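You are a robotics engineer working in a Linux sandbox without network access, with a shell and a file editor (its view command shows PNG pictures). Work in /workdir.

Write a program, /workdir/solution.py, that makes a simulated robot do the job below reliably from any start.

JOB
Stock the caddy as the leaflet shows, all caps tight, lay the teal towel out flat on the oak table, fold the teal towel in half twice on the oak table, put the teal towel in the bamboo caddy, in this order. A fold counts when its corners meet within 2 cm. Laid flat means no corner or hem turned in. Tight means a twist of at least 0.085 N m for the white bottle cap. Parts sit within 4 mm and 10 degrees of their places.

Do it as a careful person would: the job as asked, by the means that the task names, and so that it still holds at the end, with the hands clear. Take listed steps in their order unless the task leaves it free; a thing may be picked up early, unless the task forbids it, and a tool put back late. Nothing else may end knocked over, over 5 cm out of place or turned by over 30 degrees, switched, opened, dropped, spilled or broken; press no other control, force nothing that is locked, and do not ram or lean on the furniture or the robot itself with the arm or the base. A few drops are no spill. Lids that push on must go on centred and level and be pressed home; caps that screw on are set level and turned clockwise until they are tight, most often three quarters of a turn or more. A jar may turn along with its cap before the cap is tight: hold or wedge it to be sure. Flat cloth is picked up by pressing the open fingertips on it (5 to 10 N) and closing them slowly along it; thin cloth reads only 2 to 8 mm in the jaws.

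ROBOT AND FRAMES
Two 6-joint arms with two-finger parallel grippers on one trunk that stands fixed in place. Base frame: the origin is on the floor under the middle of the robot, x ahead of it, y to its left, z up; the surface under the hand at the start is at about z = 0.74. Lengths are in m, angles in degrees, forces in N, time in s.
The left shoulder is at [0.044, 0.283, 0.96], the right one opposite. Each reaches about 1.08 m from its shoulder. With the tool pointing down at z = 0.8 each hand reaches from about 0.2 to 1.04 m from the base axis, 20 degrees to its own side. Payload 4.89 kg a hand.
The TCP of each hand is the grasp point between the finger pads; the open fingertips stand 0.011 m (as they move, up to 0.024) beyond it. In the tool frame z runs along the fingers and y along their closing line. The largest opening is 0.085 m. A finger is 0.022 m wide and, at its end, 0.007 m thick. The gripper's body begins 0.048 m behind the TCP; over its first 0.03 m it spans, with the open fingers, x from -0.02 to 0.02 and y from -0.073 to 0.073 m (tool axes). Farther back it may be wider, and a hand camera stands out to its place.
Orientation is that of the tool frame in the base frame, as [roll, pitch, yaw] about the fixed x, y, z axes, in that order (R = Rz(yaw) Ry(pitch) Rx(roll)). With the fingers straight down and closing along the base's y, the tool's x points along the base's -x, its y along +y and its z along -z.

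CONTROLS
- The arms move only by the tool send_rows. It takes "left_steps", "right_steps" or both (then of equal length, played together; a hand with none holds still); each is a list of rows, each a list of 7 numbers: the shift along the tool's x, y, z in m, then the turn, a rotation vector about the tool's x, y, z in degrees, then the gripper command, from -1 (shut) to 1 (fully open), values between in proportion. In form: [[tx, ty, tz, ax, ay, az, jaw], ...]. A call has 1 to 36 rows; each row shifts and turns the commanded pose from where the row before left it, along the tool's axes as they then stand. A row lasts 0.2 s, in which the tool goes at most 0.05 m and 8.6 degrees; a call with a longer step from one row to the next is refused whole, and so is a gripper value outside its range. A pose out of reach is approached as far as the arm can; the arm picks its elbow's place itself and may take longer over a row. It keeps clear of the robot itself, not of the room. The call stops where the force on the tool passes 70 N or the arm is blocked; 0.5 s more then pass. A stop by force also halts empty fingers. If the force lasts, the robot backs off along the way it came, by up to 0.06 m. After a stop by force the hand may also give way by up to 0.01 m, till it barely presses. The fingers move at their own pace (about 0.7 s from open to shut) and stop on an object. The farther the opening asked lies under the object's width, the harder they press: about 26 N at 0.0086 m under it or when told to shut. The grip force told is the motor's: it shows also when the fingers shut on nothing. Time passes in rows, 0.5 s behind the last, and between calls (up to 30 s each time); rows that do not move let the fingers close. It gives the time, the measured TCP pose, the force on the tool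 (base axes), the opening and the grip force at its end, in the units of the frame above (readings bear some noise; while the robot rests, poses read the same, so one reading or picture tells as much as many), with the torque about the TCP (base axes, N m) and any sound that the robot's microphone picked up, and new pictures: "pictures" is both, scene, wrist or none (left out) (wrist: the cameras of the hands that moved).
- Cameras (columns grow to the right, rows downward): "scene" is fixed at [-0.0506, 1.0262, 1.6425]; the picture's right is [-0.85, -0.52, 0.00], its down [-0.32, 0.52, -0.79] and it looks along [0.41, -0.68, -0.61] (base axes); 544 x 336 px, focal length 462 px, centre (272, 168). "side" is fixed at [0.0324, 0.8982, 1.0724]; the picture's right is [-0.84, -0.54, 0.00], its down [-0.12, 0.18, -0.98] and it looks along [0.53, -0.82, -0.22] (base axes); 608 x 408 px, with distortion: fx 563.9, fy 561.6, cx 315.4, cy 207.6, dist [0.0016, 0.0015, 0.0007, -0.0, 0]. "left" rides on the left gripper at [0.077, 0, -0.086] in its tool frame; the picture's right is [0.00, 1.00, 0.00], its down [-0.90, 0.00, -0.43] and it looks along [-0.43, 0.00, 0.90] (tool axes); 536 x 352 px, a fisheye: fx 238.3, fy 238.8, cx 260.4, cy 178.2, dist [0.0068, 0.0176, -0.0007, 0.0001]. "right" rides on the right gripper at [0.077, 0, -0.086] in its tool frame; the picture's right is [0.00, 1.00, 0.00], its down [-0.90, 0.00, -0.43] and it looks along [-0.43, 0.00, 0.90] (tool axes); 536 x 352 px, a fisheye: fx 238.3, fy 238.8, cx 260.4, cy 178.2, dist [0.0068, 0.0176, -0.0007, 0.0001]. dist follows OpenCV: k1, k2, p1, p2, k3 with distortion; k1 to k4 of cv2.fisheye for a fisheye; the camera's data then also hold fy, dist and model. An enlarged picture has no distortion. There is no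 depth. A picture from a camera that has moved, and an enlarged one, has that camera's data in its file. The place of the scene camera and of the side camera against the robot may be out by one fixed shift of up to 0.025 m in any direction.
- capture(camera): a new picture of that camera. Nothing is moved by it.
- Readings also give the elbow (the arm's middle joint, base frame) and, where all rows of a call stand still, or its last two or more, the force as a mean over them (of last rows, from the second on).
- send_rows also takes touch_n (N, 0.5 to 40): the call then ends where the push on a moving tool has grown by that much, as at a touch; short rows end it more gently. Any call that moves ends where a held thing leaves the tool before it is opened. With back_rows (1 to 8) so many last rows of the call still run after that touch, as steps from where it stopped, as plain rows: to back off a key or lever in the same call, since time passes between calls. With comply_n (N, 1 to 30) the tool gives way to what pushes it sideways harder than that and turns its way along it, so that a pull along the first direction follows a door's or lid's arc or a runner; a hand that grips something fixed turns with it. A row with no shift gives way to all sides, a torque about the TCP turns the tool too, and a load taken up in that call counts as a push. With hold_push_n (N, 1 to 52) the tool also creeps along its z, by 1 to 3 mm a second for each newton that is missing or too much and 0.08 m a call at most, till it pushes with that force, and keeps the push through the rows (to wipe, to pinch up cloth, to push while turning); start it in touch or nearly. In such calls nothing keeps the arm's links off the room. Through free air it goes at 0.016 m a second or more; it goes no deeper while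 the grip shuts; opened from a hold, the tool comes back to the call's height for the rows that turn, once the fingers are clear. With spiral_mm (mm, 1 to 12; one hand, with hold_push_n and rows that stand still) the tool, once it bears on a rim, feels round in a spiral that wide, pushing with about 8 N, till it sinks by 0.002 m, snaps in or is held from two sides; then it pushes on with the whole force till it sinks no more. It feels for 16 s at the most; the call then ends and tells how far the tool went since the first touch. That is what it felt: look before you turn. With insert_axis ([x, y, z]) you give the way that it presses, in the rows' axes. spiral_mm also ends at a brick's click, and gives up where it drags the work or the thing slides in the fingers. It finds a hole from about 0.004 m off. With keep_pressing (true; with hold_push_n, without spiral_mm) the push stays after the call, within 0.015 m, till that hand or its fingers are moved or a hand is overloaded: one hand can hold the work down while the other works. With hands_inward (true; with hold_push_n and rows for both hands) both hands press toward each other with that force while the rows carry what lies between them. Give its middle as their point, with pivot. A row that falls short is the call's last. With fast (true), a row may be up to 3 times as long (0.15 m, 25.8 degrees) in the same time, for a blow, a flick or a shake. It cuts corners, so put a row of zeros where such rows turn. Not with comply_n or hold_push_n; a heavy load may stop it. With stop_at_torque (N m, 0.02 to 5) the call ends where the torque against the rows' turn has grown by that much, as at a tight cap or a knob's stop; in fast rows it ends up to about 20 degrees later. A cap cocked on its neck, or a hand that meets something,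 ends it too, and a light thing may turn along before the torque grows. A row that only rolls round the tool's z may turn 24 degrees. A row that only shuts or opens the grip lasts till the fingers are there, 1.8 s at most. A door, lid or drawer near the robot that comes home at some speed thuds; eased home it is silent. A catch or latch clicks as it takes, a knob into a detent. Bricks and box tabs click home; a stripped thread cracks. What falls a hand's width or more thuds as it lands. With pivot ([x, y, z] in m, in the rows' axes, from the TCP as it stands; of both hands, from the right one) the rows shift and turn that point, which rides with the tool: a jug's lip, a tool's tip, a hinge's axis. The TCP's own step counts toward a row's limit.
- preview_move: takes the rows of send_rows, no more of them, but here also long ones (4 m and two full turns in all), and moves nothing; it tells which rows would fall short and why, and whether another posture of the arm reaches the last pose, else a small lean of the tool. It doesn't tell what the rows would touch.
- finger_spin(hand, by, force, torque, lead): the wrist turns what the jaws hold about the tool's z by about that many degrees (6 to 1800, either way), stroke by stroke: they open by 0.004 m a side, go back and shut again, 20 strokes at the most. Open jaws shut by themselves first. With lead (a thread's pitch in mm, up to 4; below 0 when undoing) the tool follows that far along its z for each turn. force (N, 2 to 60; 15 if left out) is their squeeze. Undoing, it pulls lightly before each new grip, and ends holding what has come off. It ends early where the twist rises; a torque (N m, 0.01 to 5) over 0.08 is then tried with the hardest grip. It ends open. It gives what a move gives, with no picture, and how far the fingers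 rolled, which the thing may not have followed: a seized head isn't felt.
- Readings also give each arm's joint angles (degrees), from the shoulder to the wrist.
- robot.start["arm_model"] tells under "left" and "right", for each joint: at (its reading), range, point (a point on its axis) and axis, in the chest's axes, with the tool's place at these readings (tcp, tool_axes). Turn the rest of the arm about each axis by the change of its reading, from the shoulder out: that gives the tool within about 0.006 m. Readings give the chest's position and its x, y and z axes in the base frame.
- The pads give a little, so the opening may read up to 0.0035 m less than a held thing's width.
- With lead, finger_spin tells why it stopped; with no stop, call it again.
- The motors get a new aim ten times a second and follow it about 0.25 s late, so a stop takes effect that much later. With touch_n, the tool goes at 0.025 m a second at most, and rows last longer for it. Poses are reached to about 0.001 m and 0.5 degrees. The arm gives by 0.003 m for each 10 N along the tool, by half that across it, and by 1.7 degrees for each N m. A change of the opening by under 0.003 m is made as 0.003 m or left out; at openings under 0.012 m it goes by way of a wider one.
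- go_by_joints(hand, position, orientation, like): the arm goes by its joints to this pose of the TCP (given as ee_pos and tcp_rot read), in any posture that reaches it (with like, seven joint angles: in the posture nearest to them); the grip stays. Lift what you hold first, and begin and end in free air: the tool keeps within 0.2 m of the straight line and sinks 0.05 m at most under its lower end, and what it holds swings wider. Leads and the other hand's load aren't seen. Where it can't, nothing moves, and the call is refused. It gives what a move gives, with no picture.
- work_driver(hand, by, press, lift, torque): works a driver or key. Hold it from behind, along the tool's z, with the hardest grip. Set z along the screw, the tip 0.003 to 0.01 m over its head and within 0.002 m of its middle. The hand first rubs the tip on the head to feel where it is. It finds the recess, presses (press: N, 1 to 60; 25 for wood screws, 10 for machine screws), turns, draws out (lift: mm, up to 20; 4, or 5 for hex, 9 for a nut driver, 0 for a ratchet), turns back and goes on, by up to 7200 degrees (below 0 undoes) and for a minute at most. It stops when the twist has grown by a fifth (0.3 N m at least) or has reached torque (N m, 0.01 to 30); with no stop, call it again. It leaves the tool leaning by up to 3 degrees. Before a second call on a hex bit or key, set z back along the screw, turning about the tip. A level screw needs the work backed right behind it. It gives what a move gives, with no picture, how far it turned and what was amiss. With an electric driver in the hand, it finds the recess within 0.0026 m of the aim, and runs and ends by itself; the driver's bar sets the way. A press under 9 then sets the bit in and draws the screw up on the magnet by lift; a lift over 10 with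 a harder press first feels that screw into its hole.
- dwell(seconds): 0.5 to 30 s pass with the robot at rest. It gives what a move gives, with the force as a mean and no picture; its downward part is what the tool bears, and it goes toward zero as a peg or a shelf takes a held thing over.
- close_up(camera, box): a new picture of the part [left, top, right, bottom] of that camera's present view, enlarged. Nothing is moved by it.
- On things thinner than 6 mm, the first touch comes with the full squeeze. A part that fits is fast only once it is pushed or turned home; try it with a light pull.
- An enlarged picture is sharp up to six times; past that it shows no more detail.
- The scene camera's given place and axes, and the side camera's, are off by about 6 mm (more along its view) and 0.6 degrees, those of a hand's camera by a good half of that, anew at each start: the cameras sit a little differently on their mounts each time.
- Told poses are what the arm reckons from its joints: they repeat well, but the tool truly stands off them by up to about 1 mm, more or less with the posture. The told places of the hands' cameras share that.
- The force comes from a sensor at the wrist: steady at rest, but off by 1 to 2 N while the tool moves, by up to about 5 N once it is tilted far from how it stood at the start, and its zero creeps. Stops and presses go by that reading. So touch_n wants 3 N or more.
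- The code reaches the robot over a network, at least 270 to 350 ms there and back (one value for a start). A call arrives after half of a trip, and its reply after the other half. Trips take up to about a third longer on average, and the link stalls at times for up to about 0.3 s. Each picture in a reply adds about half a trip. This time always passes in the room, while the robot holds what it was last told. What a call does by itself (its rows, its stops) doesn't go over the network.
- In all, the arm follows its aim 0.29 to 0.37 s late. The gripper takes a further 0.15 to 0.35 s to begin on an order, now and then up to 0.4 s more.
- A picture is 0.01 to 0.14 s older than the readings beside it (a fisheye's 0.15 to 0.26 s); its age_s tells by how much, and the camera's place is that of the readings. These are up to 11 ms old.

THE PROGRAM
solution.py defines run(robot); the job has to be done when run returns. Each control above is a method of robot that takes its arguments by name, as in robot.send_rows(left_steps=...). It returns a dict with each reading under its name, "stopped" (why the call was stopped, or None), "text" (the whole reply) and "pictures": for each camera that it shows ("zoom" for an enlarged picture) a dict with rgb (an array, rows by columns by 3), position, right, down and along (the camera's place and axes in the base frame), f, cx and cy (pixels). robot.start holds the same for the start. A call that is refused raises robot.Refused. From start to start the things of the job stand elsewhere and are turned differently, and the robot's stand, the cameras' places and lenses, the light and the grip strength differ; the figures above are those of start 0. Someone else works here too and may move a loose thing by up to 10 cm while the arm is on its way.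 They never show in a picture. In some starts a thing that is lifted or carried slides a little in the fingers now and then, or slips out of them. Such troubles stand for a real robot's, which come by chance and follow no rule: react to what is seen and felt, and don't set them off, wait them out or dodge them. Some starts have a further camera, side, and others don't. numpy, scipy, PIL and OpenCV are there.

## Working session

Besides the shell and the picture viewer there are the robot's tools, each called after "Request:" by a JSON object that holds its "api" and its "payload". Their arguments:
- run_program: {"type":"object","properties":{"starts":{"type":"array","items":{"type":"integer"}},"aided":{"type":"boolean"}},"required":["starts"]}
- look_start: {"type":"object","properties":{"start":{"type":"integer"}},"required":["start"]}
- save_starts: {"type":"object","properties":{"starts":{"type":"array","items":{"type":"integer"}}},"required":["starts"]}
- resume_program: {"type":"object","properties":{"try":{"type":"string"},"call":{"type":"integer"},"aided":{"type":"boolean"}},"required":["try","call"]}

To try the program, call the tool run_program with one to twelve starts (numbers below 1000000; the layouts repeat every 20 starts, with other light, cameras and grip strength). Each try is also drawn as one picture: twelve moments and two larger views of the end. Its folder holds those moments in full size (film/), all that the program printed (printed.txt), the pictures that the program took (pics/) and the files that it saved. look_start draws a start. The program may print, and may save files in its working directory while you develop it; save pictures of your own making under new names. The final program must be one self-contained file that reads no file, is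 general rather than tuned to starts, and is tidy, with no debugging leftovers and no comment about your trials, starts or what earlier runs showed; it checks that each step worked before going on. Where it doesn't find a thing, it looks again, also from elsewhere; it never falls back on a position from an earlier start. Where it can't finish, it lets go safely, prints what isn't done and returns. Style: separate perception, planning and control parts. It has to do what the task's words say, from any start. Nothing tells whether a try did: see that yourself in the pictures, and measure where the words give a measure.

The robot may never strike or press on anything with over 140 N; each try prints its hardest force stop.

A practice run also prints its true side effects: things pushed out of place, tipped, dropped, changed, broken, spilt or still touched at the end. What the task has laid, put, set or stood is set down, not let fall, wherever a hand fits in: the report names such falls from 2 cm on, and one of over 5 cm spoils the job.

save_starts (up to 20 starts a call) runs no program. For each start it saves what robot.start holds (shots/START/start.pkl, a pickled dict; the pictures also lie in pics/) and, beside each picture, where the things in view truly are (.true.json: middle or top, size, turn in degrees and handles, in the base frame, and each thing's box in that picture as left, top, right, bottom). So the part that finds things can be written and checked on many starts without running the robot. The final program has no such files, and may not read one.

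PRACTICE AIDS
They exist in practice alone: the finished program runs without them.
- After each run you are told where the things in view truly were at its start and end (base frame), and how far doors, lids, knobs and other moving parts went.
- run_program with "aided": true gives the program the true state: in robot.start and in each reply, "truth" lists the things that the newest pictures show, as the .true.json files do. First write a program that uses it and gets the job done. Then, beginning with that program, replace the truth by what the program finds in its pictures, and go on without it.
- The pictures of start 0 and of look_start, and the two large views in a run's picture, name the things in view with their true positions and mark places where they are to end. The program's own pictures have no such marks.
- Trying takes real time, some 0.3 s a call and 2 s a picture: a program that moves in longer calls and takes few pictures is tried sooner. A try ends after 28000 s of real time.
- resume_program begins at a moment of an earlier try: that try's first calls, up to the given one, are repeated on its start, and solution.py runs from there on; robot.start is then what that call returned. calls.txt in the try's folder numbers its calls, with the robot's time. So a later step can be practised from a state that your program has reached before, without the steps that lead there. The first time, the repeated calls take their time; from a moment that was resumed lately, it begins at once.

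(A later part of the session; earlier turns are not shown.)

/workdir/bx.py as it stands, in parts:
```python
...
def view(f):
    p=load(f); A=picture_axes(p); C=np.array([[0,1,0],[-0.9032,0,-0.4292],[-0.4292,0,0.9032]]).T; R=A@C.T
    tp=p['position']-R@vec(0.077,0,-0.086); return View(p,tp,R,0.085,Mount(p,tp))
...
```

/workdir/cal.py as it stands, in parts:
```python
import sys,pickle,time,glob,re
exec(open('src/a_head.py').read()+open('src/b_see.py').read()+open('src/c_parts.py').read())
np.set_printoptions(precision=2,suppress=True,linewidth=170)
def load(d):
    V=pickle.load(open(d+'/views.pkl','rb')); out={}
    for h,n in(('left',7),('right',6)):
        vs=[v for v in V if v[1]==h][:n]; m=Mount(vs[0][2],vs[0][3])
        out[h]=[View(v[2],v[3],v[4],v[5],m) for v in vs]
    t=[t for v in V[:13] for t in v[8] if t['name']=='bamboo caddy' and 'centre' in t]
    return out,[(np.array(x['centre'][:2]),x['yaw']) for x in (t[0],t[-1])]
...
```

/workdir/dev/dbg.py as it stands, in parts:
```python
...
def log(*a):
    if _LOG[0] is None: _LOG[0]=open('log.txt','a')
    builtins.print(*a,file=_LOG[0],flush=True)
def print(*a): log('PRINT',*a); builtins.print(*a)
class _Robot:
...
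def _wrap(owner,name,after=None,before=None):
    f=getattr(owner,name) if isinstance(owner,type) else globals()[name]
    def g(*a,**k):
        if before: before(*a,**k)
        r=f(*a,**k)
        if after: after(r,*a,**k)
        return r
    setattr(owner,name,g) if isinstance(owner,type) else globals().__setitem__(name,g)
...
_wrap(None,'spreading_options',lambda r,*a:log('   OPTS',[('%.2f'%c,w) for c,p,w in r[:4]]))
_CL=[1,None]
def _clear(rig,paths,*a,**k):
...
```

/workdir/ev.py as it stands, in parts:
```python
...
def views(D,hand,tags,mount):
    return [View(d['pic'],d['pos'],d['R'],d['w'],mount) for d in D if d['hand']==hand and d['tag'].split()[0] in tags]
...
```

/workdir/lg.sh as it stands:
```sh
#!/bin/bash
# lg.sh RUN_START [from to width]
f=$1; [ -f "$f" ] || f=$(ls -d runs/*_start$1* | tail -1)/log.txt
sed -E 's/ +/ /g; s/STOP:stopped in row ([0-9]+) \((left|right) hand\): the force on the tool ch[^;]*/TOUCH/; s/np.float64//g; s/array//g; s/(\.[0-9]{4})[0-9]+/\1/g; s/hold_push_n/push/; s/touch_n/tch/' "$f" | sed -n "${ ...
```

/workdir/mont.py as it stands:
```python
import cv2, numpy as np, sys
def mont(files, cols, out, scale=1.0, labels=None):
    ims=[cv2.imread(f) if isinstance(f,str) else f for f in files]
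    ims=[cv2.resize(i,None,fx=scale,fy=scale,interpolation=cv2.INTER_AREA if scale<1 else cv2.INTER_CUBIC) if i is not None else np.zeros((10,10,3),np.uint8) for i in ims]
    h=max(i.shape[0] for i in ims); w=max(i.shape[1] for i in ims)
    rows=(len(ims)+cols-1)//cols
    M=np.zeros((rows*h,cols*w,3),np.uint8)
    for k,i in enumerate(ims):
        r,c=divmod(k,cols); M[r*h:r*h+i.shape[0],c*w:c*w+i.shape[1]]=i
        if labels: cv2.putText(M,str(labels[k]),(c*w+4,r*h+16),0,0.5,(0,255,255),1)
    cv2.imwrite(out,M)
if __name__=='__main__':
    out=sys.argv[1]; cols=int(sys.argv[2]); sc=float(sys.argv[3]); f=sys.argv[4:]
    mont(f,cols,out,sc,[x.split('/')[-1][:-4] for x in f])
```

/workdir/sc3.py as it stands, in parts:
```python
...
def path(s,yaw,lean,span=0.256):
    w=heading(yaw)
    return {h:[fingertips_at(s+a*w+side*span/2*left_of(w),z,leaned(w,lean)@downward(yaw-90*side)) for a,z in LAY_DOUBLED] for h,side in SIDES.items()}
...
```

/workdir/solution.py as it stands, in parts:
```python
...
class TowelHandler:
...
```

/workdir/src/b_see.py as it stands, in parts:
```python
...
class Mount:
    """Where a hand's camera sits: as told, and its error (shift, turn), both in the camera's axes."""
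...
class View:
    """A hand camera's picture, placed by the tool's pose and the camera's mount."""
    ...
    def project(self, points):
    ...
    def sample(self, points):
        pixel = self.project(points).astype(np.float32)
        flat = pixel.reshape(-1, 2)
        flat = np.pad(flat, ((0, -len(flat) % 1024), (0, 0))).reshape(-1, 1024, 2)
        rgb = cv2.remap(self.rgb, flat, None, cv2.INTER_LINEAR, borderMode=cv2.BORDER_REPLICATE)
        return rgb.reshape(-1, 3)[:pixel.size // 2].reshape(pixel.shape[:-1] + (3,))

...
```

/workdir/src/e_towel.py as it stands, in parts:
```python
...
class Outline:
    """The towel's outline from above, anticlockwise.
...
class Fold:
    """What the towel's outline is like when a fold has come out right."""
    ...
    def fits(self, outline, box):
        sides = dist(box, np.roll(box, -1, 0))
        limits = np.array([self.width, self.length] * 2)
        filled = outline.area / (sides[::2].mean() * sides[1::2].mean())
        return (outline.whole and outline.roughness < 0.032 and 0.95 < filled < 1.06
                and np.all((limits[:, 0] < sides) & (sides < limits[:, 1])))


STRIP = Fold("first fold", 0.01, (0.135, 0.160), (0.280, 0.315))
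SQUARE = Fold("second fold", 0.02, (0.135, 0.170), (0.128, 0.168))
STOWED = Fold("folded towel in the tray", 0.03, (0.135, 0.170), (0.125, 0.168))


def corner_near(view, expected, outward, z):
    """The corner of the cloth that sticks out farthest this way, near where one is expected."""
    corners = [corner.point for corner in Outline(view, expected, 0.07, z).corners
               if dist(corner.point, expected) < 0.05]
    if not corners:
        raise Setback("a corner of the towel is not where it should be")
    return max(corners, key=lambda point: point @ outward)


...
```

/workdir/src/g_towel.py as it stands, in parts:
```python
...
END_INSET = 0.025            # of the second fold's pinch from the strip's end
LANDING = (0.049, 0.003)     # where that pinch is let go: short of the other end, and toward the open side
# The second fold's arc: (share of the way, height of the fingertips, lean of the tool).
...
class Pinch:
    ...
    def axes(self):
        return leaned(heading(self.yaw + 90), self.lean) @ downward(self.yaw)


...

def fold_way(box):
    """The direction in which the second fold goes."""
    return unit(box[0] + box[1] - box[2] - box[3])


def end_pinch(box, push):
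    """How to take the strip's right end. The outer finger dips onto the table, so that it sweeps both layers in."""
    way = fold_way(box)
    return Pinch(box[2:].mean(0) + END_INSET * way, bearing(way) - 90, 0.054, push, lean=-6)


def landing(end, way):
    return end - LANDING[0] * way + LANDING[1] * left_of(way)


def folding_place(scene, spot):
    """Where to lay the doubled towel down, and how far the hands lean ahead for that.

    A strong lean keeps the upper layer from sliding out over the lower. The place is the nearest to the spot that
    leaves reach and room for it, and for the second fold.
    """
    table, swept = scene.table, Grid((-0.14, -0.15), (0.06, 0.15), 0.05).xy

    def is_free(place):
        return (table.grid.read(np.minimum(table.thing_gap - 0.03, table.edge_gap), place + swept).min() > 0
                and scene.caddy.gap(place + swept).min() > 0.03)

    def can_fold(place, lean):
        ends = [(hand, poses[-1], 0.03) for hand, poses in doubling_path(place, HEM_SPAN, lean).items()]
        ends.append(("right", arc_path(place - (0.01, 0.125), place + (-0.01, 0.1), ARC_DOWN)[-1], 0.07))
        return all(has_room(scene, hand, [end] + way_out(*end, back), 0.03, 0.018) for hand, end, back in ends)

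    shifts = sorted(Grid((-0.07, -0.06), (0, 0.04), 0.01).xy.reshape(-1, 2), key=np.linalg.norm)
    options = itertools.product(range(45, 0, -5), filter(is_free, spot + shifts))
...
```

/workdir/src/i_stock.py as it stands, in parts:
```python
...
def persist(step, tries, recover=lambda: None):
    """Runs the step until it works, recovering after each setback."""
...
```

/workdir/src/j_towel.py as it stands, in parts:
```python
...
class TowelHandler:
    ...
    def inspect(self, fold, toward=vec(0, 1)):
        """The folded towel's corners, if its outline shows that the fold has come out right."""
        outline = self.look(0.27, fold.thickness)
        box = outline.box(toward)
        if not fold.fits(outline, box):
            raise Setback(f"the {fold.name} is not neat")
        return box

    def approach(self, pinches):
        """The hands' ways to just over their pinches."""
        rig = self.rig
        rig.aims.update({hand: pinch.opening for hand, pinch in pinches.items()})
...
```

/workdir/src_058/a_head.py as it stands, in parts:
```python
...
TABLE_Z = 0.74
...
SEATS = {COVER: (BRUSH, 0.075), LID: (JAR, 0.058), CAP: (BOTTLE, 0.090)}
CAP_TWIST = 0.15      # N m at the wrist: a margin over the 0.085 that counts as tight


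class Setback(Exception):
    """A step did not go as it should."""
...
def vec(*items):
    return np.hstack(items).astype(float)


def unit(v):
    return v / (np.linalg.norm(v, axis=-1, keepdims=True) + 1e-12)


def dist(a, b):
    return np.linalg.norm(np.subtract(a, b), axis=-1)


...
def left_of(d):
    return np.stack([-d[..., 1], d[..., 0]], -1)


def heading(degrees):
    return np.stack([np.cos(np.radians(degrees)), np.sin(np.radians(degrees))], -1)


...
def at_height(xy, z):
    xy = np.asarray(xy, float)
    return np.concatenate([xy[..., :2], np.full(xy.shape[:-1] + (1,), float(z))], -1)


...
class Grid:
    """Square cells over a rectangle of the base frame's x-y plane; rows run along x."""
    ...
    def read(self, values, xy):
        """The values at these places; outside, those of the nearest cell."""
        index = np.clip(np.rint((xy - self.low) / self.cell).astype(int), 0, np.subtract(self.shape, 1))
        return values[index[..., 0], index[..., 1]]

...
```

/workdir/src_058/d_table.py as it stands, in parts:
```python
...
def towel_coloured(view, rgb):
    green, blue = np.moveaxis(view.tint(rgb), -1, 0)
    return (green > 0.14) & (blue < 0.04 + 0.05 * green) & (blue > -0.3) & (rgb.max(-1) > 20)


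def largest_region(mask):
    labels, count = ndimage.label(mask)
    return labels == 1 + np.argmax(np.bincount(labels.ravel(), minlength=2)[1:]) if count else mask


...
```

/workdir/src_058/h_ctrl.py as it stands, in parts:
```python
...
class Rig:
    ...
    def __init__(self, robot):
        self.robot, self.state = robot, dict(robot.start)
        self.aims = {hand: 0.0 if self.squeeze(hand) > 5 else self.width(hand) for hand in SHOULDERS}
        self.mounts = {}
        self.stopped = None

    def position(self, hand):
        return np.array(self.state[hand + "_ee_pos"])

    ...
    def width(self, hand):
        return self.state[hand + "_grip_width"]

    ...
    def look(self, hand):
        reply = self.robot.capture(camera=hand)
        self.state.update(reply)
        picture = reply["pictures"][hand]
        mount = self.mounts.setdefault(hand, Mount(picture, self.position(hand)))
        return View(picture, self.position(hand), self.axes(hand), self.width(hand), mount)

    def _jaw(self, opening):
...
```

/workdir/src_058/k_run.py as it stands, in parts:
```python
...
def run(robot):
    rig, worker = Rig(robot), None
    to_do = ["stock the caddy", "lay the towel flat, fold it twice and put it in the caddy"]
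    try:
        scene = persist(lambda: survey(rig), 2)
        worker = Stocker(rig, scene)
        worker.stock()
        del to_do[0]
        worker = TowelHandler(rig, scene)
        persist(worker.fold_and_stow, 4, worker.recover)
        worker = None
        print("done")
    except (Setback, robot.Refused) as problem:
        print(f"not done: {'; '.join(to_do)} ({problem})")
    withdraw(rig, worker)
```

View /workdir/v/a.png

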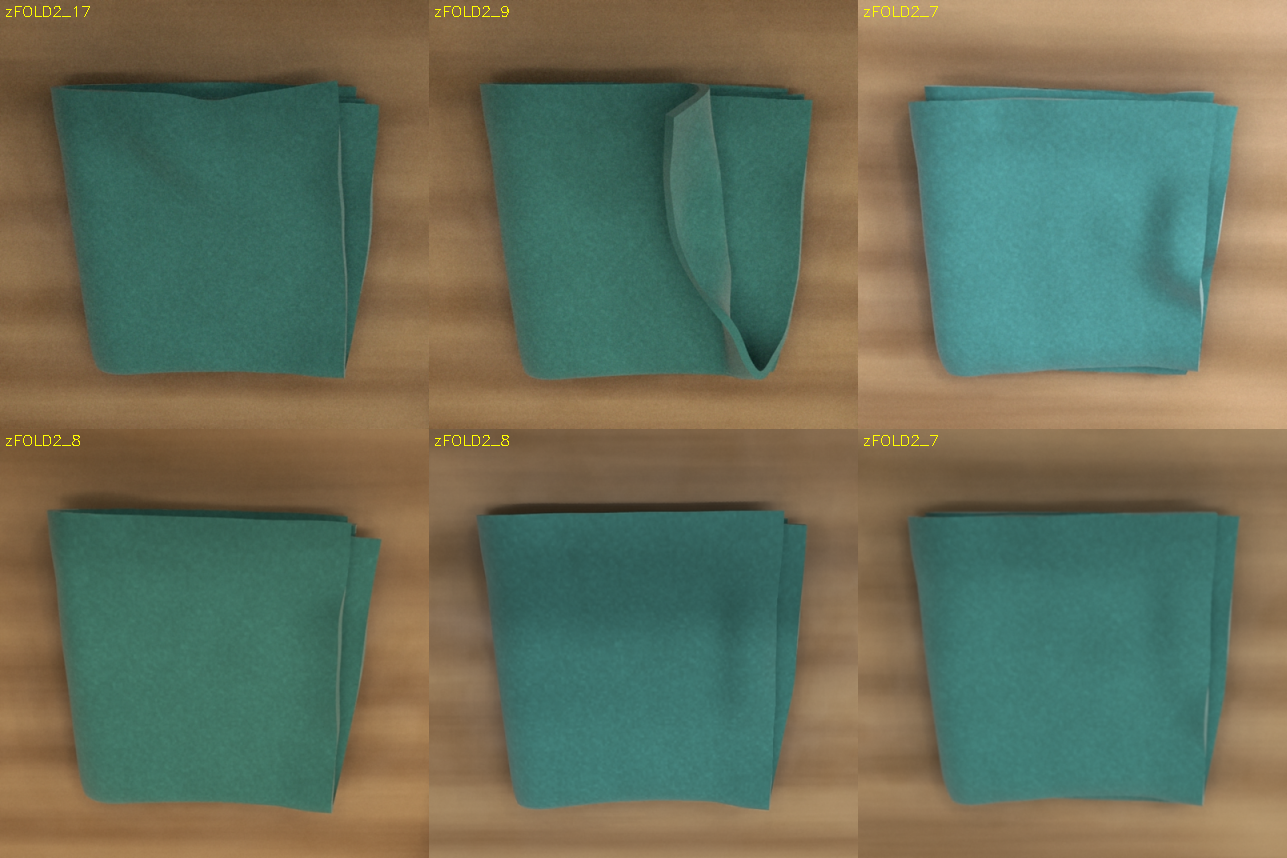

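```bash
cd /workdir; cat > gg.py <<'E'
import sys,pickle,glob,os
exec(''.join(open('src/%s.py'%n).read() for n in('a_head','b_see','c_parts','c_partz','d_table','e_towel')))
np.set_printoptions(precision=1,suppress=True,linewidth=170)
def collect(runs):
    out=[]
    for r in runs:
        for d in sorted(glob.glob('runs/%s_start*'%r)):
            if not os.path.exists(d+'/views.pkl'): continue
            V=pickle.load(open(d+'/views.pkl','rb'))
            for k,v in enumerate(V):
                if v[1] in('zoomFOLD2','zoomSTOW'):
                    t=[t for t in v[8] if t['name']=='teal towel'][-1]
                    cad=[t for t in v[8] if t['name']=='bamboo caddy' and 'centre' in t]
                    out.append(dict(name=d[5:8]+'_'+d.split('start')[1]+v[1][4],zoom=v[2:8],wide=V[k-1][2:8],c=np.array(t['own_corners']),mid=np.array(t['centre']),cyaw=cad[-1]['yaw']+90))
    return out
def mk(v,cast=None):
    m=Mount(v[0],v[1]); m.lever,m.error=v[4],v[5]; return View(v[0],v[1],v[2],v[3],m,cast)
def samples():
    for s in pickle.load(open('gauge.pkl','rb')):
        w=mk(s['wide']); z=mk(s['zoom'],w.cast); stow=s['name'][-1]=='S'; fold=STOWED if stow else SQUARE
        try: o=Outline(w,s['mid'],0.2,TABLE_Z+fold.thickness); box=o.box(heading(s['cyaw']+90) if stow else vec(0,1))
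        except Exception as e: continue
        if fold.fits(o,box): yield s,w,z,o,box,fold
if __name__=='__main__':
    pickle.dump(collect(sys.argv[1:]),open('gauge.pkl','wb'))
    from mont import mont
    ims=[];lab=[]
    for s,w,z,o,box,fold in samples():
        way=unit(box[0]+box[1]-box[2]-box[3]); side=left_of(way); k=0.0003
        u,v=np.meshgrid(np.arange(-0.045,0.015,k),np.arange(0.015,-0.06,-k))
        P=at_height(box[1]+u[...,None]*way+v[...,None]*side,TABLE_Z+fold.thickness)
        rgb=z.sample(P); g=rgb[...,1:].mean(-1); m=np.median(g[150:,:100]); im=np.clip(128+(np.log(g/m))*500,0,255).astype(np.uint8); im=cv2.cvtColor(im,cv2.COLOR_GRAY2BGR)
        im[~towel_coloured(z,rgb)]=(40,90,140)
        c=s['c'][np.argsort(s['c'][:,2])]
        for q,col in zip(c,[(0,0,255),(0,255,255),(0,255,0),(255,0,0)]):
            e=z.position; q=e+(q-e)*(TABLE_Z+fold.thickness-e[2])/(q[2]-e[2]); d=q[:2]-box[1]
            cv2.circle(im,(int((d@way+0.045)/k),int((0.015-d@side)/k)),2,col,-1)
        ims.append(im); lab.append(s['name']+' %.0f'%(1000*max(dist(a[:2],b[:2]) for a in c for b in c)))
    print(len(ims),z.picture['f'],z.rgb.shape); mont(ims[-32:],8,'v/a.png',1,lab[-32:])
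E
python3 gg.py 058 060 061
```

```text
54 878.8 (536, 536, 3)
```

View /workdir/v/a.png

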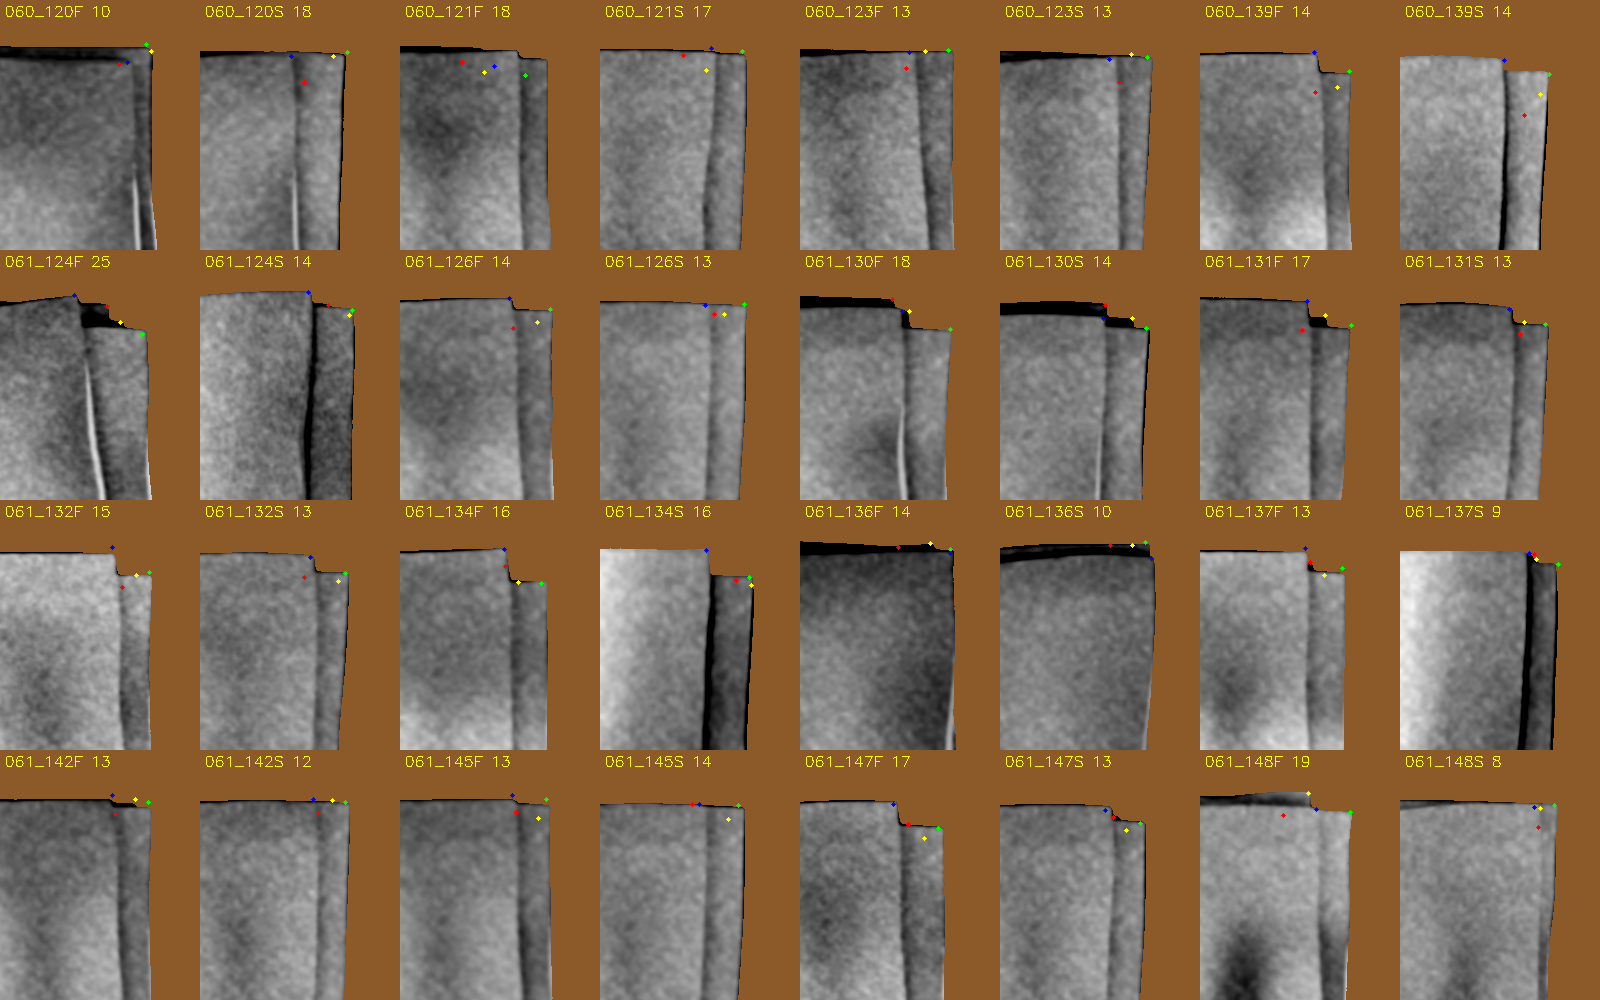

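```bash
cd /workdir; cat > gg2.py <<'E'
from gg import *
def gauge(view, box, z, dbg=None):
    way = unit(box[0] + box[1] - box[2] - box[3])
    grid = Grid((-0.19, -0.06), (0.02, 0.025), 0.0005)
    rgb = view.sample(at_height(box[1] + grid.xy @ np.array([way, left_of(way)]), z))
    cloth = largest_region(ndimage.binary_opening(towel_coloured(view, rgb), iterations=2))
    points = grid.xy[cloth]
    inner = points[(points @ vec(2, 1)).argmax()]
    shade = np.log(rgb[..., 1:].mean(-1) + 5)
    drop = -ndimage.gaussian_filter(shade, (1.5, 3), order=(1, 0))
    drop = np.clip(drop, -0.01, 0.01) * ndimage.binary_erosion(cloth, iterations=6)
    across = np.arange(-0.035, -0.004, 0.001)
    lines = [(along, slope) for along in np.arange(-0.04, 0.0, 0.0005) for slope in np.arange(-0.15, 0.151, 0.025)]
    marks = [grid.read(drop, np.c_[along + slope * across, across]).mean() for along, slope in lines]
    along, slope = lines[np.argmax(marks)]
    if max(marks) < 0.0025: along, slope = inner[0], 0
    edge = points[np.abs(points[:, 0] - along + 0.003) < 0.001, 1].max()
    top = vec(along + slope * edge, edge)
    crease = points[np.abs(points[:, 1] - edge + 0.012) < 0.004, 0].min()
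    return inner, top, crease, max(marks), way
R=[]
for s,w,z,o,box,fold in samples():
    inner,top,crease,m,way=gauge(z,box,TABLE_Z+fold.thickness)
    c=s['c'][np.argsort(s['c'][:,2])]; L=(c[:,:2]-box[1])@np.array([way,left_of(way)]).T
    sp=max(dist(a,b) for a in L for b in L)
    K=(L[0,0]-L[3,0])+2*(top[0]-crease)
    R.append((s['name'][-1]=='S',dist(inner,top)-dist(L[2],L[3]),K))
    print(s['name'],'mark %.4f'%m,'gap %.1f true %.1f spread %.1f'%(1000*dist(inner,top),1000*dist(L[2],L[3]),1000*sp),(inner-top)*1000,(L[2]-L[3])*1000,'K %.0f'%(1000*K),(L[0]-L[3])*1000)
R=np.array(R)
for k in(0,1): r=R[R[:,0]==k]*1000; print(k,r[:,1].mean(),r[:,1].std(),r[:,2].mean(),r[:,2].std())
E
python3 gg2.py
```

```text
058_61F mark 0.0097 gap 13.0 true 13.4 spread 13.4 [11. -7.] [11.9 -6.2] K 287 [ 5.  -3.1]
058_61S mark 0.0100 gap 11.2 true 11.0 spread 11.0 [10. -5.] [11.  -0.4] K 287 [4.1 3.9]
058_63F mark 0.0094 gap 9.9 true 10.2 spread 18.7 [ 9.4 -3. ] [10.  -1.8] K 289 [-8.1  2.8]
058_63S mark 0.0100 gap 12.2 true 12.4 spread 12.4 [11.6 -4. ] [12.  -3.1] K 286 [ 5.9 -6.1]
058_64F mark 0.0094 gap 13.6 true 14.6 spread 14.6 [13.5 -1.5] [13.9  4.3] K 287 [ 7.2 -7.8]
058_64S mark 0.0088 gap 10.1 true 12.5 spread 19.2 [10.  -1.5] [10.2  7.3] K 270 [  9.6 -11.9]
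058_66F mark 0.0097 gap 10.1 true 10.4 spread 14.8 [ 9.  -4.5] [ 9.9 -3.2] K 289 [  6.7 -13.2]
058_66S mark 0.0100 gap 13.2 true 14.1 spread 14.3 [13.  -2.5] [14.1 -1.3] K 289 [ 2.2 -4.9]
058_67F mark 0.0100 gap 15.8 true 14.9 spread 14.9 [14.4 -6.5] [14.1 -4.7] K 289 [7.  0.2]
058_67S mark 0.0072 gap 14.2 true 13.9 spread 18.6 [12.  -7.5] [12.9 -5.3] K 289 [-1.9  6. ]
058_69F mark 0.0100 gap 9.4 true 9.5 spread 12.7 [ 8.6 -4. ] [ 9.  -3.1] K 286 [ -0.2 -12. ]
058_69S mark 0.0100 gap 11.6 true 13.0 spread 13.4 [11.5 -1.5] [13.   0.4] K 289 [ 3.7 -7.2]
058_72F mark 0.0097 gap 10.6 true 10.3 spread 10.3 [ 8. -7.] [ 9.  -5.1] K 287 [-0. -1.]
058_72S mark 0.0094 gap 14.1 true 14.9 spread 14.9 [13.  -5.5] [14.3 -3.9] K 288 [ 1.1 -0.9]
058_73F mark 0.0090 gap 11.1 true 10.8 spread 10.8 [ 9.  -6.5] [ 9.9 -4.2] K 289 [ 1.9 -3. ]
058_73S mark 0.0099 gap 11.5 true 11.4 spread 11.4 [11.  -3.5] [11.1 -2.5] K 286 [2.9 1.1]
058_74F mark 0.0100 gap 7.6 true 7.3 spread 10.0 [ 7.6 -1. ] [6.9 2.2] K 287 [ 3.2 -5.9]
058_74S mark 0.0097 gap 12.0 true 11.7 spread 14.0 [11.9 -2. ] [11.3  2.7] K 281 [  6.2 -10.3]
058_77F mark 0.0100 gap 6.1 true 7.6 spread 13.9 [ 5.6 -2.5] [6.9 3.2] K 291 [ 3.2 -7.9]
058_77S mark 0.0092 gap 9.8 true 10.6 spread 12.8 [ 9.5 -2.5] [8.7 6.1] K 280 [-0.2 -2. ]
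058_79F mark 0.0100 gap 8.6 true 10.0 spread 14.3 [ 8.6 -0.5] [10.   0.1] K 289 [-3. -6.]
058_79S mark 0.0100 gap 15.2 true 14.3 spread 14.3 [15.  -2.5] [14.3  0.9] K 281 [ 2.9 -7.5]
060_120F mark 0.0093 gap 6.3 true 8.6 spread 10.4 [ 6. -2.] [6.9 5.1] K 294 [ 1. -1.]
060_120S mark 0.0100 gap 15.6 true 18.0 spread 18.0 [15.5 -2. ] [18.   1.2] K 290 [ 8.1 -7.9]
060_121F mark 0.0100 gap 10.1 true 11.4 spread 18.4 [ 9.5 -3.5] [11.  -2.9] K 284 [-7.   0.9]
060_121S mark 0.0100 gap 10.3 true 11.0 spread 17.3 [10.  -2.5] [11. -1.] K 282 [-6.3 -2.4]
060_123F mark 0.0100 gap 13.0 true 13.0 spread 13.0 [13. -1.] [13.   0.5] K 286 [ 2.2 -4.9]
060_123S mark 0.0097 gap 12.0 true 13.0 spread 13.0 [11.9 -1.5] [13.   0.5] K 288 [ 6.7 -7.3]
060_139F mark 0.0088 gap 13.0 true 13.0 spread 14.1 [10.9 -7. ] [11.7 -5.6] K 286 [  3.4 -12.2]
060_139S mark 0.0088 gap 15.2 true 14.0 spread 14.4 [14.4 -5. ] [13.8 -2.8] K 283 [  6.4 -12.9]
061_124F mark 0.0096 gap 23.0 true 25.1 spread 25.1 [ 20.2 -11. ] [ 22.1 -11.8] K 284 [13.  -2.9]
061_124S mark 0.0100 gap 15.2 true 13.9 spread 13.9 [14. -6.] [13.4 -3.7] K 250 [6.  0.6]
061_126F mark 0.0099 gap 14.0 true 14.3 spread 14.3 [13.1 -5. ] [14.  -3.2] K 286 [ 4.9 -9.1]
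061_126S mark 0.0100 gap 11.6 true 13.0 spread 13.0 [11.5 -1.5] [13.   0.2] K 286 [ 6.  -2.9]
061_130F mark 0.0094 gap 19.2 true 17.1 spread 18.0 [ 16.  -10.5] [16.2 -5.4] K 284 [0.9 4. ]
061_130S mark 0.0094 gap 16.6 true 14.3 spread 14.3 [14. -9.] [14.  -2.9] K 286 [5. 4.]
061_131F mark 0.0091 gap 15.8 true 16.6 spread 16.6 [13. -9.] [14.8 -7.4] K 286 [ 1.8 -9. ]
061_131S mark 0.0088 gap 13.0 true 13.0 spread 13.0 [11. -7.] [12.2 -4.6] K 287 [ 7.3 -7.8]
061_132F mark 0.0084 gap 14.1 true 14.8 spread 14.8 [11.9 -7.5] [12.8 -7.4] K 287 [  6.6 -12.2]
061_132S mark 0.0088 gap 13.1 true 13.0 spread 13.0 [11.4 -6.5] [12.2 -4.5] K 285 [ 2.2 -4.9]
061_134F mark 0.0080 gap 17.1 true 16.4 spread 16.4 [ 13.1 -11. ] [ 12.7 -10.3] K 286 [ 3.9 -5.1]
061_134S mark 0.0086 gap 17.1 true 14.6 spread 15.8 [14.5 -9. ] [13.1 -6.3] K 278 [ 9.3 -4.7]
061_136F mark 0.0034 gap 33.7 true 2.2 spread 14.0 [33.6 -3. ] [2.  1.1] K 222 [-12.    1.7]
061_136S mark 0.0037 gap 18.6 true 5.0 spread 9.8 [18.6 -1. ] [-0.  5.] K 240 [-9.  4.]
061_137F mark 0.0093 gap 14.1 true 13.4 spread 13.4 [12.  -7.5] [11.9 -6.1] K 287 [ 5. -4.]
061_137S mark 0.0100 gap 11.0 true 9.1 spread 9.4 [10.  -4.5] [ 8.9 -1.9] K 283 [1.4 3.9]
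061_142F mark 0.0096 gap 13.0 true 13.2 spread 13.2 [12.5 -3.5] [13. -2.] K 287 [ 5. -6.]
061_142S mark 0.0100 gap 10.1 true 12.0 spread 12.0 [10.  -1.5] [12.  -0.6] K 287 [ 6.1 -3.8]
061_145F mark 0.0100 gap 11.8 true 12.0 spread 13.0 [11.5 -2.5] [12. -1.] K 289 [ 5. -5.]
061_145S mark 0.0097 gap 12.1 true 14.0 spread 14.0 [12.  -1.5] [14.  -0.4] K 288 [2.  0.1]
061_147F mark 0.0088 gap 17.6 true 16.6 spread 16.6 [15.5 -8.5] [14.8 -7.5] K 285 [ 7.8 -6.2]
061_147S mark 0.0093 gap 12.5 true 12.6 spread 12.6 [11. -6.] [12.1 -3.8] K 287 [ 6.  -1.9]
061_148F mark 0.0093 gap 11.9 true 12.0 spread 19.0 [10.  -6.5] [12.  -0.8] K 287 [-7.  -2.1]
061_148S mark 0.0092 gap 5.2 true 7.1 spread 7.8 [ 5.  -1.5] [7.  0.7] K 280 [ 4.8 -6.2]
0 0.9229460304566802 6.060552207792532 284.74085206013325 12.528215947141275
1 0.25137758722774045 2.944098922400561 281.7304912170054 11.343447360153723
```

```bash
cd /workdir; python3 mont.py v/a.png 3 0.8 runs/061_start124/zFOLD1_14.png runs/061_start124/zSTOW_18.png runs/058_start64/zSTOW_*.png runs/061_start134/zSTOW_*.png runs/061_start148/zSTOW_*.png runs/061_start145/zSTOW_*.png 2>&1 | tail -2; n=$(grep -n '== stow' runs/061_start124/log.txt | tail -1 | cut -d: -f1); ./lg.sh runs/061_start124/log.txt $n $((n+32)) 130 | grep -v OUTLINE; grep -h OUTLINE runs/061_start124/log.txt | cut -c1-60
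```

```text
== stow 
316 t716 l [0.45 0.2376 1.0802] y-45 F[0.1, 0.0, 0.2] T-0.01 w0.0851 g0.0 r [ 0.4698 -0.2626 1.0107] y-0 F[-0.5, 0.6, 0.2] T-0.01 
317 look right
 FOLD2 spread 25/27 [[5,3,5],[9,9,9],[-3,-13,18]] box [148,156,146,145] f0.99 r0.019 ok
319 t721 r [ 0.4504 -0.633 1.0802] y-0 F[-0.4, -0.3, 0.4] T-0.01 w0.0851 g0.2 
320 t726 l [ 0.4431 -0.2824 0.8086] y-0 F[0.2, 0.3, 0.8] T0.03 w0.07 g0.1 
321 t728 l [ 0.4445 -0.2831 0.7711] y-0 F[-0.4, 0.7, 3.0] T-0.01 w0.0703 g1.0 tch=4 TOUCH; the commanded pose now li
322 t731 l [ 0.4445 -0.2836 0.767 ] y-0 F[-0.7, 0.9, 12.2] T-0.01 w0.0717 g4.8 push=16 
323 t733 l [ 0.4453 -0.2845 0.775 ] y-0 F[-0.5, 1.6, 19.4] T-0.02 w0.0263 g18.5 push=16 
 LAYERS 4 True [(0.0263, 18.5)] ()
324 t738 l [ 0.4662 -0.1601 1.0001] y-1 F[-0.3, 0.0, -0.2] T-0.02 w0.0193 g20.5 
325 t739 l [ 0.4668 -0.159 1.0102] y-1 F[0.2, 0.1, -0.7] T-0.05 w0.0193 g21.0 
326 look left
 CADDY err [-1.1 1.5] 0.3 share 0.78 
327 t742 l [0.4343 0.0097 1.0105] y84 F[-0.1, -0.4, -0.3] T-0.18 w0.0179 g19.0 
328 t748 l [0.5195 0.0014 0.7963] y85 F[0.3, 0.2, 1.5] T-0.01 w0.0176 g18.4 
329 t749 l [0.5198 0.001 0.7921] y85 F[-0.5, -0.2, 2.8] T-0.04 w0.0176 g19.1 tch=6 TOUCH; the commanded pose now li
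330 t754 l [0.5191 0.0021 0.778 ] y85 F[0.5, 0.2, 2.0] T0.02 w0.0801 g0.6 push=7 
331 t756 l [0.5184 0.0023 0.9391] y85 F[0.1, 0.2, -0.2] T-0.02 w0.0801 g0.1 
332 t762 l [0.4522 0.5188 1.0789] y-45 F[0.5, 0.3, 0.0] T-0.01 w0.0848 g0.0 r [0.507 0.0183 1.0103] y-0 F[-0.5, -0.3, 0.3] T-0.01 
333 look right
 STOW spread 14/21 [[4,6,6],[4,7,12],[1,-6,20]] box [142,133,155,126] f0.99 r0.022 ok mid [-1,10]
PRINT done
335 t764 l [0.4523 0.5188 1.0789] y-45 F[0.5, 0.3, 0.0] T-0.02 w0.0848 g0.1 r [0.507 0.018 1.01 ] y-0 F[0.1, -0.4, -0.3] T0.0 w0.0
336 t767 l [0.4499 0.4196 1.0797] y-0 F[0.1, 0.7, 0.3] T-0.01 w0.0848 g0.0 r [ 0.4505 -0.4505 1.0786] y0 F[-0.1, 0.4, 0.3] T-0.02 
 CLEAR 0.037 (161, 'left', ([0.448, 0.167, 0.918]))
real 1649 s
END micellar water bottle [0.45, 0.167, 0.801] 0 [0.75, 0.852]
END cotton pad jar [0.515, 0.162, 0.783] 0 [0.75, 0.816]
END face brush [0.584, 0.155, 0.797] 0 [0.75, 0.844]
END white bottle cap [0.45, 0.167, 0.849] 0 [0.84, 0.858]
   OUTLINE 1 area 0.400 open 0.4 whole True flat False [[0.5
   OUTLINE 2 area 0.611 open 0.63 whole True flat False [[0.
   OUTLINE 3 area 0.720 open 0.74 whole True flat False [[0.
   OUTLINE 4 area 0.859 open 0.89 whole True flat False [[0.
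   OUTLINE 5 area 0.970 open 1.0 whole True flat True [[0.64
   OUTLINE 6 area 0.480 open 0.52 whole True flat False [[0.
   OUTLINE 7 area 0.046 open 0.34 whole False flat False [[0
   OUTLINE 8 area 0.050 open 0.34 whole False flat False [[0
   OUTLINE 9 area 0.238 open 0.26 whole True flat False [[0.
   OUTLINE 10 area 0.255 open 0.26 whole True flat False [[0
   OUTLINE 11 area 0.443 open 0.45 whole True flat False [[0
   OUTLINE 12 area 0.492 open 0.52 whole True flat False [[0
   OUTLINE 13 area 0.959 open 0.99 whole True flat True [[0.
   OUTLINE 14 area 0.480 open 0.52 whole True flat False [[0
   OUTLINE 15 area 0.048 open 0.33 whole False flat False [[
   OUTLINE 16 area 0.051 open 0.33 whole False flat False [[
   OUTLINE 17 area 0.243 open 0.27 whole True flat False [[0
   OUTLINE 18 area 0.211 open 0.23 whole True flat False [[0
```

View /workdir/v/a.png

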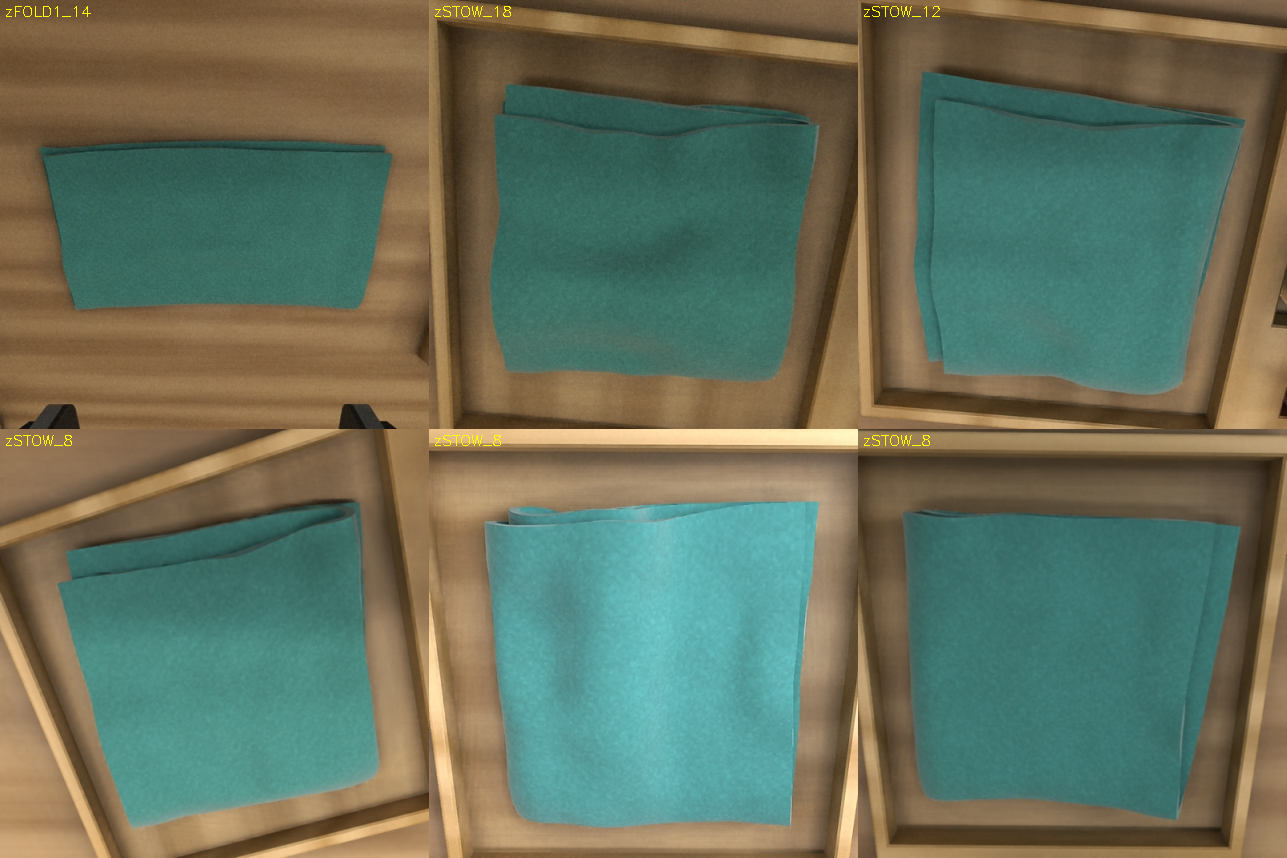

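```bash
cd /workdir; python3 - <<'E'
s=open('src/e_towel.py').read()
s=s.replace('''def corner_near(view, expected, outward, z):''','''def fold_way(box):
    """The direction in which the second fold goes."""
    return unit(box[0] + box[1] - box[2] - box[3])


def corner_gap(view, box, z):
    """How far apart the loose corners of the twice folded towel lie, from an enlarged view.

    The inner layer's corner sticks out farthest, and the top layer's hem shows on it as a dark line. The bottom
    layer is hidden, but it is as much longer as the top layer is shorter.
    """
    way, grid = fold_way(box), Grid((-0.19, -0.06), (0.02, 0.025), 0.0005)   # along the fold, and toward the open side
    rgb = view.sample(at_height(box[1] + grid.xy @ np.array([way, left_of(way)]), z))
    cloth = largest_region(ndimage.binary_opening(towel_coloured(view, rgb), iterations=2))
    darkening = -ndimage.gaussian_filter(np.log(rgb[..., 1:].mean(-1) + 5), (1.5, 3), order=(1, 0))
    darkening = np.clip(darkening, -0.01, 0.01) * ndimage.binary_erosion(cloth, iterations=6)
    points, across = grid.xy[cloth], np.arange(-0.035, -0.004, 0.001)
    if len(points) < 1000:
        raise Setback("the towel's corners are not in view")
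    inner = points[(points @ vec(2, 1)).argmax()]
    lines = itertools.product(np.arange(-0.04, 0, 0.0005), np.arange(-0.15, 0.151, 0.025))
    mark, along, slope = max((grid.read(darkening, np.c_[along + slope * across, across]).mean(), along, slope)
                             for along, slope in lines)
    if mark < 0.0055:
        along, slope = inner[0], 0
    edge = points[np.abs(points[:, 0] - along + 0.003) < 0.001, 1].max(initial=-0.03)
    top = vec(along + slope * edge, edge)
    crease = points[points[:, 1] > edge - 0.016, 0].min()
    bottom = crease + DOUBLED_LENGTH - (top[0] - crease)
    return max(dist(inner, top), inner[0] - bottom)


def corner_near(view, expected, outward, z):''')
s=s.replace('''STOWED = Fold("folded towel in the tray", 0.03, (0.135, 0.170), (0.125, 0.168))
''','''STOWED = Fold("folded towel in the tray", 0.03, (0.135, 0.170), (0.125, 0.168))
DOUBLED_LENGTH = 0.286   # of the top and bottom layers together: the towel's side less what the crease takes
''')
open('src/e_towel.py','w').write(s)

s=open('src/g_towel.py').read()
i=s.index('def fold_way('); j=s.index('def end_pinch(')
s=s[:i]+s[j:]
s=s.replace('LANDING = (0.049, 0.003) ','LANDING = (0.050, 0.003) ')
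open('src/g_towel.py','w').write(s)

s=open('src/a_head.py').read()
s=s.replace('''CAP_TWIST = 0.15      # N m at the wrist: a margin over the 0.085 that counts as tight
''','''CAP_TWIST = 0.15      # N m at the wrist: a margin over the 0.085 that counts as tight
CORNER_GAP = 0.0185   # as measured: a margin under the 0.02 within which a fold's corners must meet
''')
open('src/a_head.py','w').write(s)

s=open('src/h_ctrl.py').read()
s=s.replace('''        self.mounts = {}
        self.stopped = None
''','''        self.mounts = {}
        self.stopped = self.last_look = None
''')
s=s.replace('''        return View(picture, self.position(hand), self.axes(hand), self.width(hand), mount)
''','''        self.last_look = hand, View(picture, self.position(hand), self.axes(hand), self.width(hand), mount)
        return self.last_look[1]

    def look_closer(self, points):
        """An enlarged view of these points, by the camera that looked last."""
        hand, view = self.last_look
        pixels, size = view.project(points), vec(view.rgb.shape[1::-1])
        box = vec(np.maximum(pixels.min(0) - 15, 0), np.minimum(pixels.max(0) + 15, size - 1))
        picture = self.robot.close_up(camera=hand, box=[int(edge) for edge in box])["pictures"]["zoom"]
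        return View(picture, view.tool_pos, view.tool_rot, view.opening, view.mount, view.cast)
''')
open('src/h_ctrl.py','w').write(s)

s=open('src/j_towel.py').read()
s=s.replace('''            raise Setback(f"the {fold.name} is not neat")
        return box
''','''            raise Setback(f"the {fold.name} is not neat")
        z = TABLE_Z + fold.thickness
        if fold is not STRIP and corner_gap(self.rig.look_closer(at_height(box, z)), box, z) > CORNER_GAP:
            raise Setback(f"the corners of the {fold.name} lie too far apart")
        return box
''')
open('src/j_towel.py','w').write(s)
s=open('src/k_run.py').read()
s=s.replace('persist(worker.fold_and_stow, 4, worker.recover)','persist(worker.fold_and_stow, 6, worker.recover)')
open('src/k_run.py','w').write(s)
s=open('dev/dbg.py').read()
s=s.replace("_CL=[1,None]","_wrap(None,'corner_gap',lambda r,*a:log('   GAUGE %.1f'%(1000*r)))\n_CL=[1,None]")
open('dev/dbg.py','w').write(s)
E
cat > gg3.py <<'E'
from gg import *
o=[]
for s,w,z,ol,box,fold in samples():
    c=s['c']; sp=max(dist(a[:2],b[:2]) for a in c for b in c); o.append((1000*sp,1000*corner_gap(z,box,TABLE_Z+fold.thickness),s['name']))
print(' '.join('%.0f/%.0f'%x[:2] for x in sorted(o)))
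E
python3 gg3.py; awk 'length>120' src/*.py; grep -n "fold_way" src/*.py | wc -l
```

```text
8/5 9/9 10/1 10/7 10/11 10/13 11/11 11/10 11/12 12/10 12/12 13/12 13/9 13/10 13/13 13/13 13/11 13/11 13/10 13/13 13/13 13/11 13/13 13/14 14/8 14/13 14/13 14/15 14/10 14/13 14/17 14/14 14/15 14/15 14/16 14/15 15/14 15/10 15/14 15/15 15/15 16/17 16/17 17/16 17/17 17/15 18/19 18/16 18/15 19/18 19/21 19/18 19/10 25/23
5
```

```bash
cd /workdir; cat > dev/redo.py <<'E'
_FORCED=[0]; _insp=TowelHandler.inspect
def _inspect(s,fold,*a):
    box=_insp(s,fold,*a)
    pick=STOWED if int(s.rig.robot.start['left_ee_pos'][0]*1e4)%3 else SQUARE
    if fold is pick and not _FORCED[0]:
        _FORCED[0]=1; raise Setback('forced redo '+fold.name)
    return box
TowelHandler.inspect=_inspect
E
cat mk.sh; ./mk.sh dbg.py redo.py && python3 -c "import ast;ast.parse(open('solution.py').read());print('ok')"; tail -12 solution.py | head -5
```

```text
#!/bin/bash
# src/*.py + given dev files -> solution.py
cd /workdir; for f in src/*.py "${@/#/dev/}"; do cat $f; echo; echo; done | python3 -c "
import sys,re; print(re.sub(r'\n{4,}','\n\n\n',sys.stdin.read()).rstrip())" > solution.py; python3 -c "import solution"
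ok
        for k,t in _TRUTH.items():
            if k in _N.values(): log('END',k,t['centre'],t['tilt'],t['foot_top_z'])


_FORCED=[0]; _insp=TowelHandler.inspect
```

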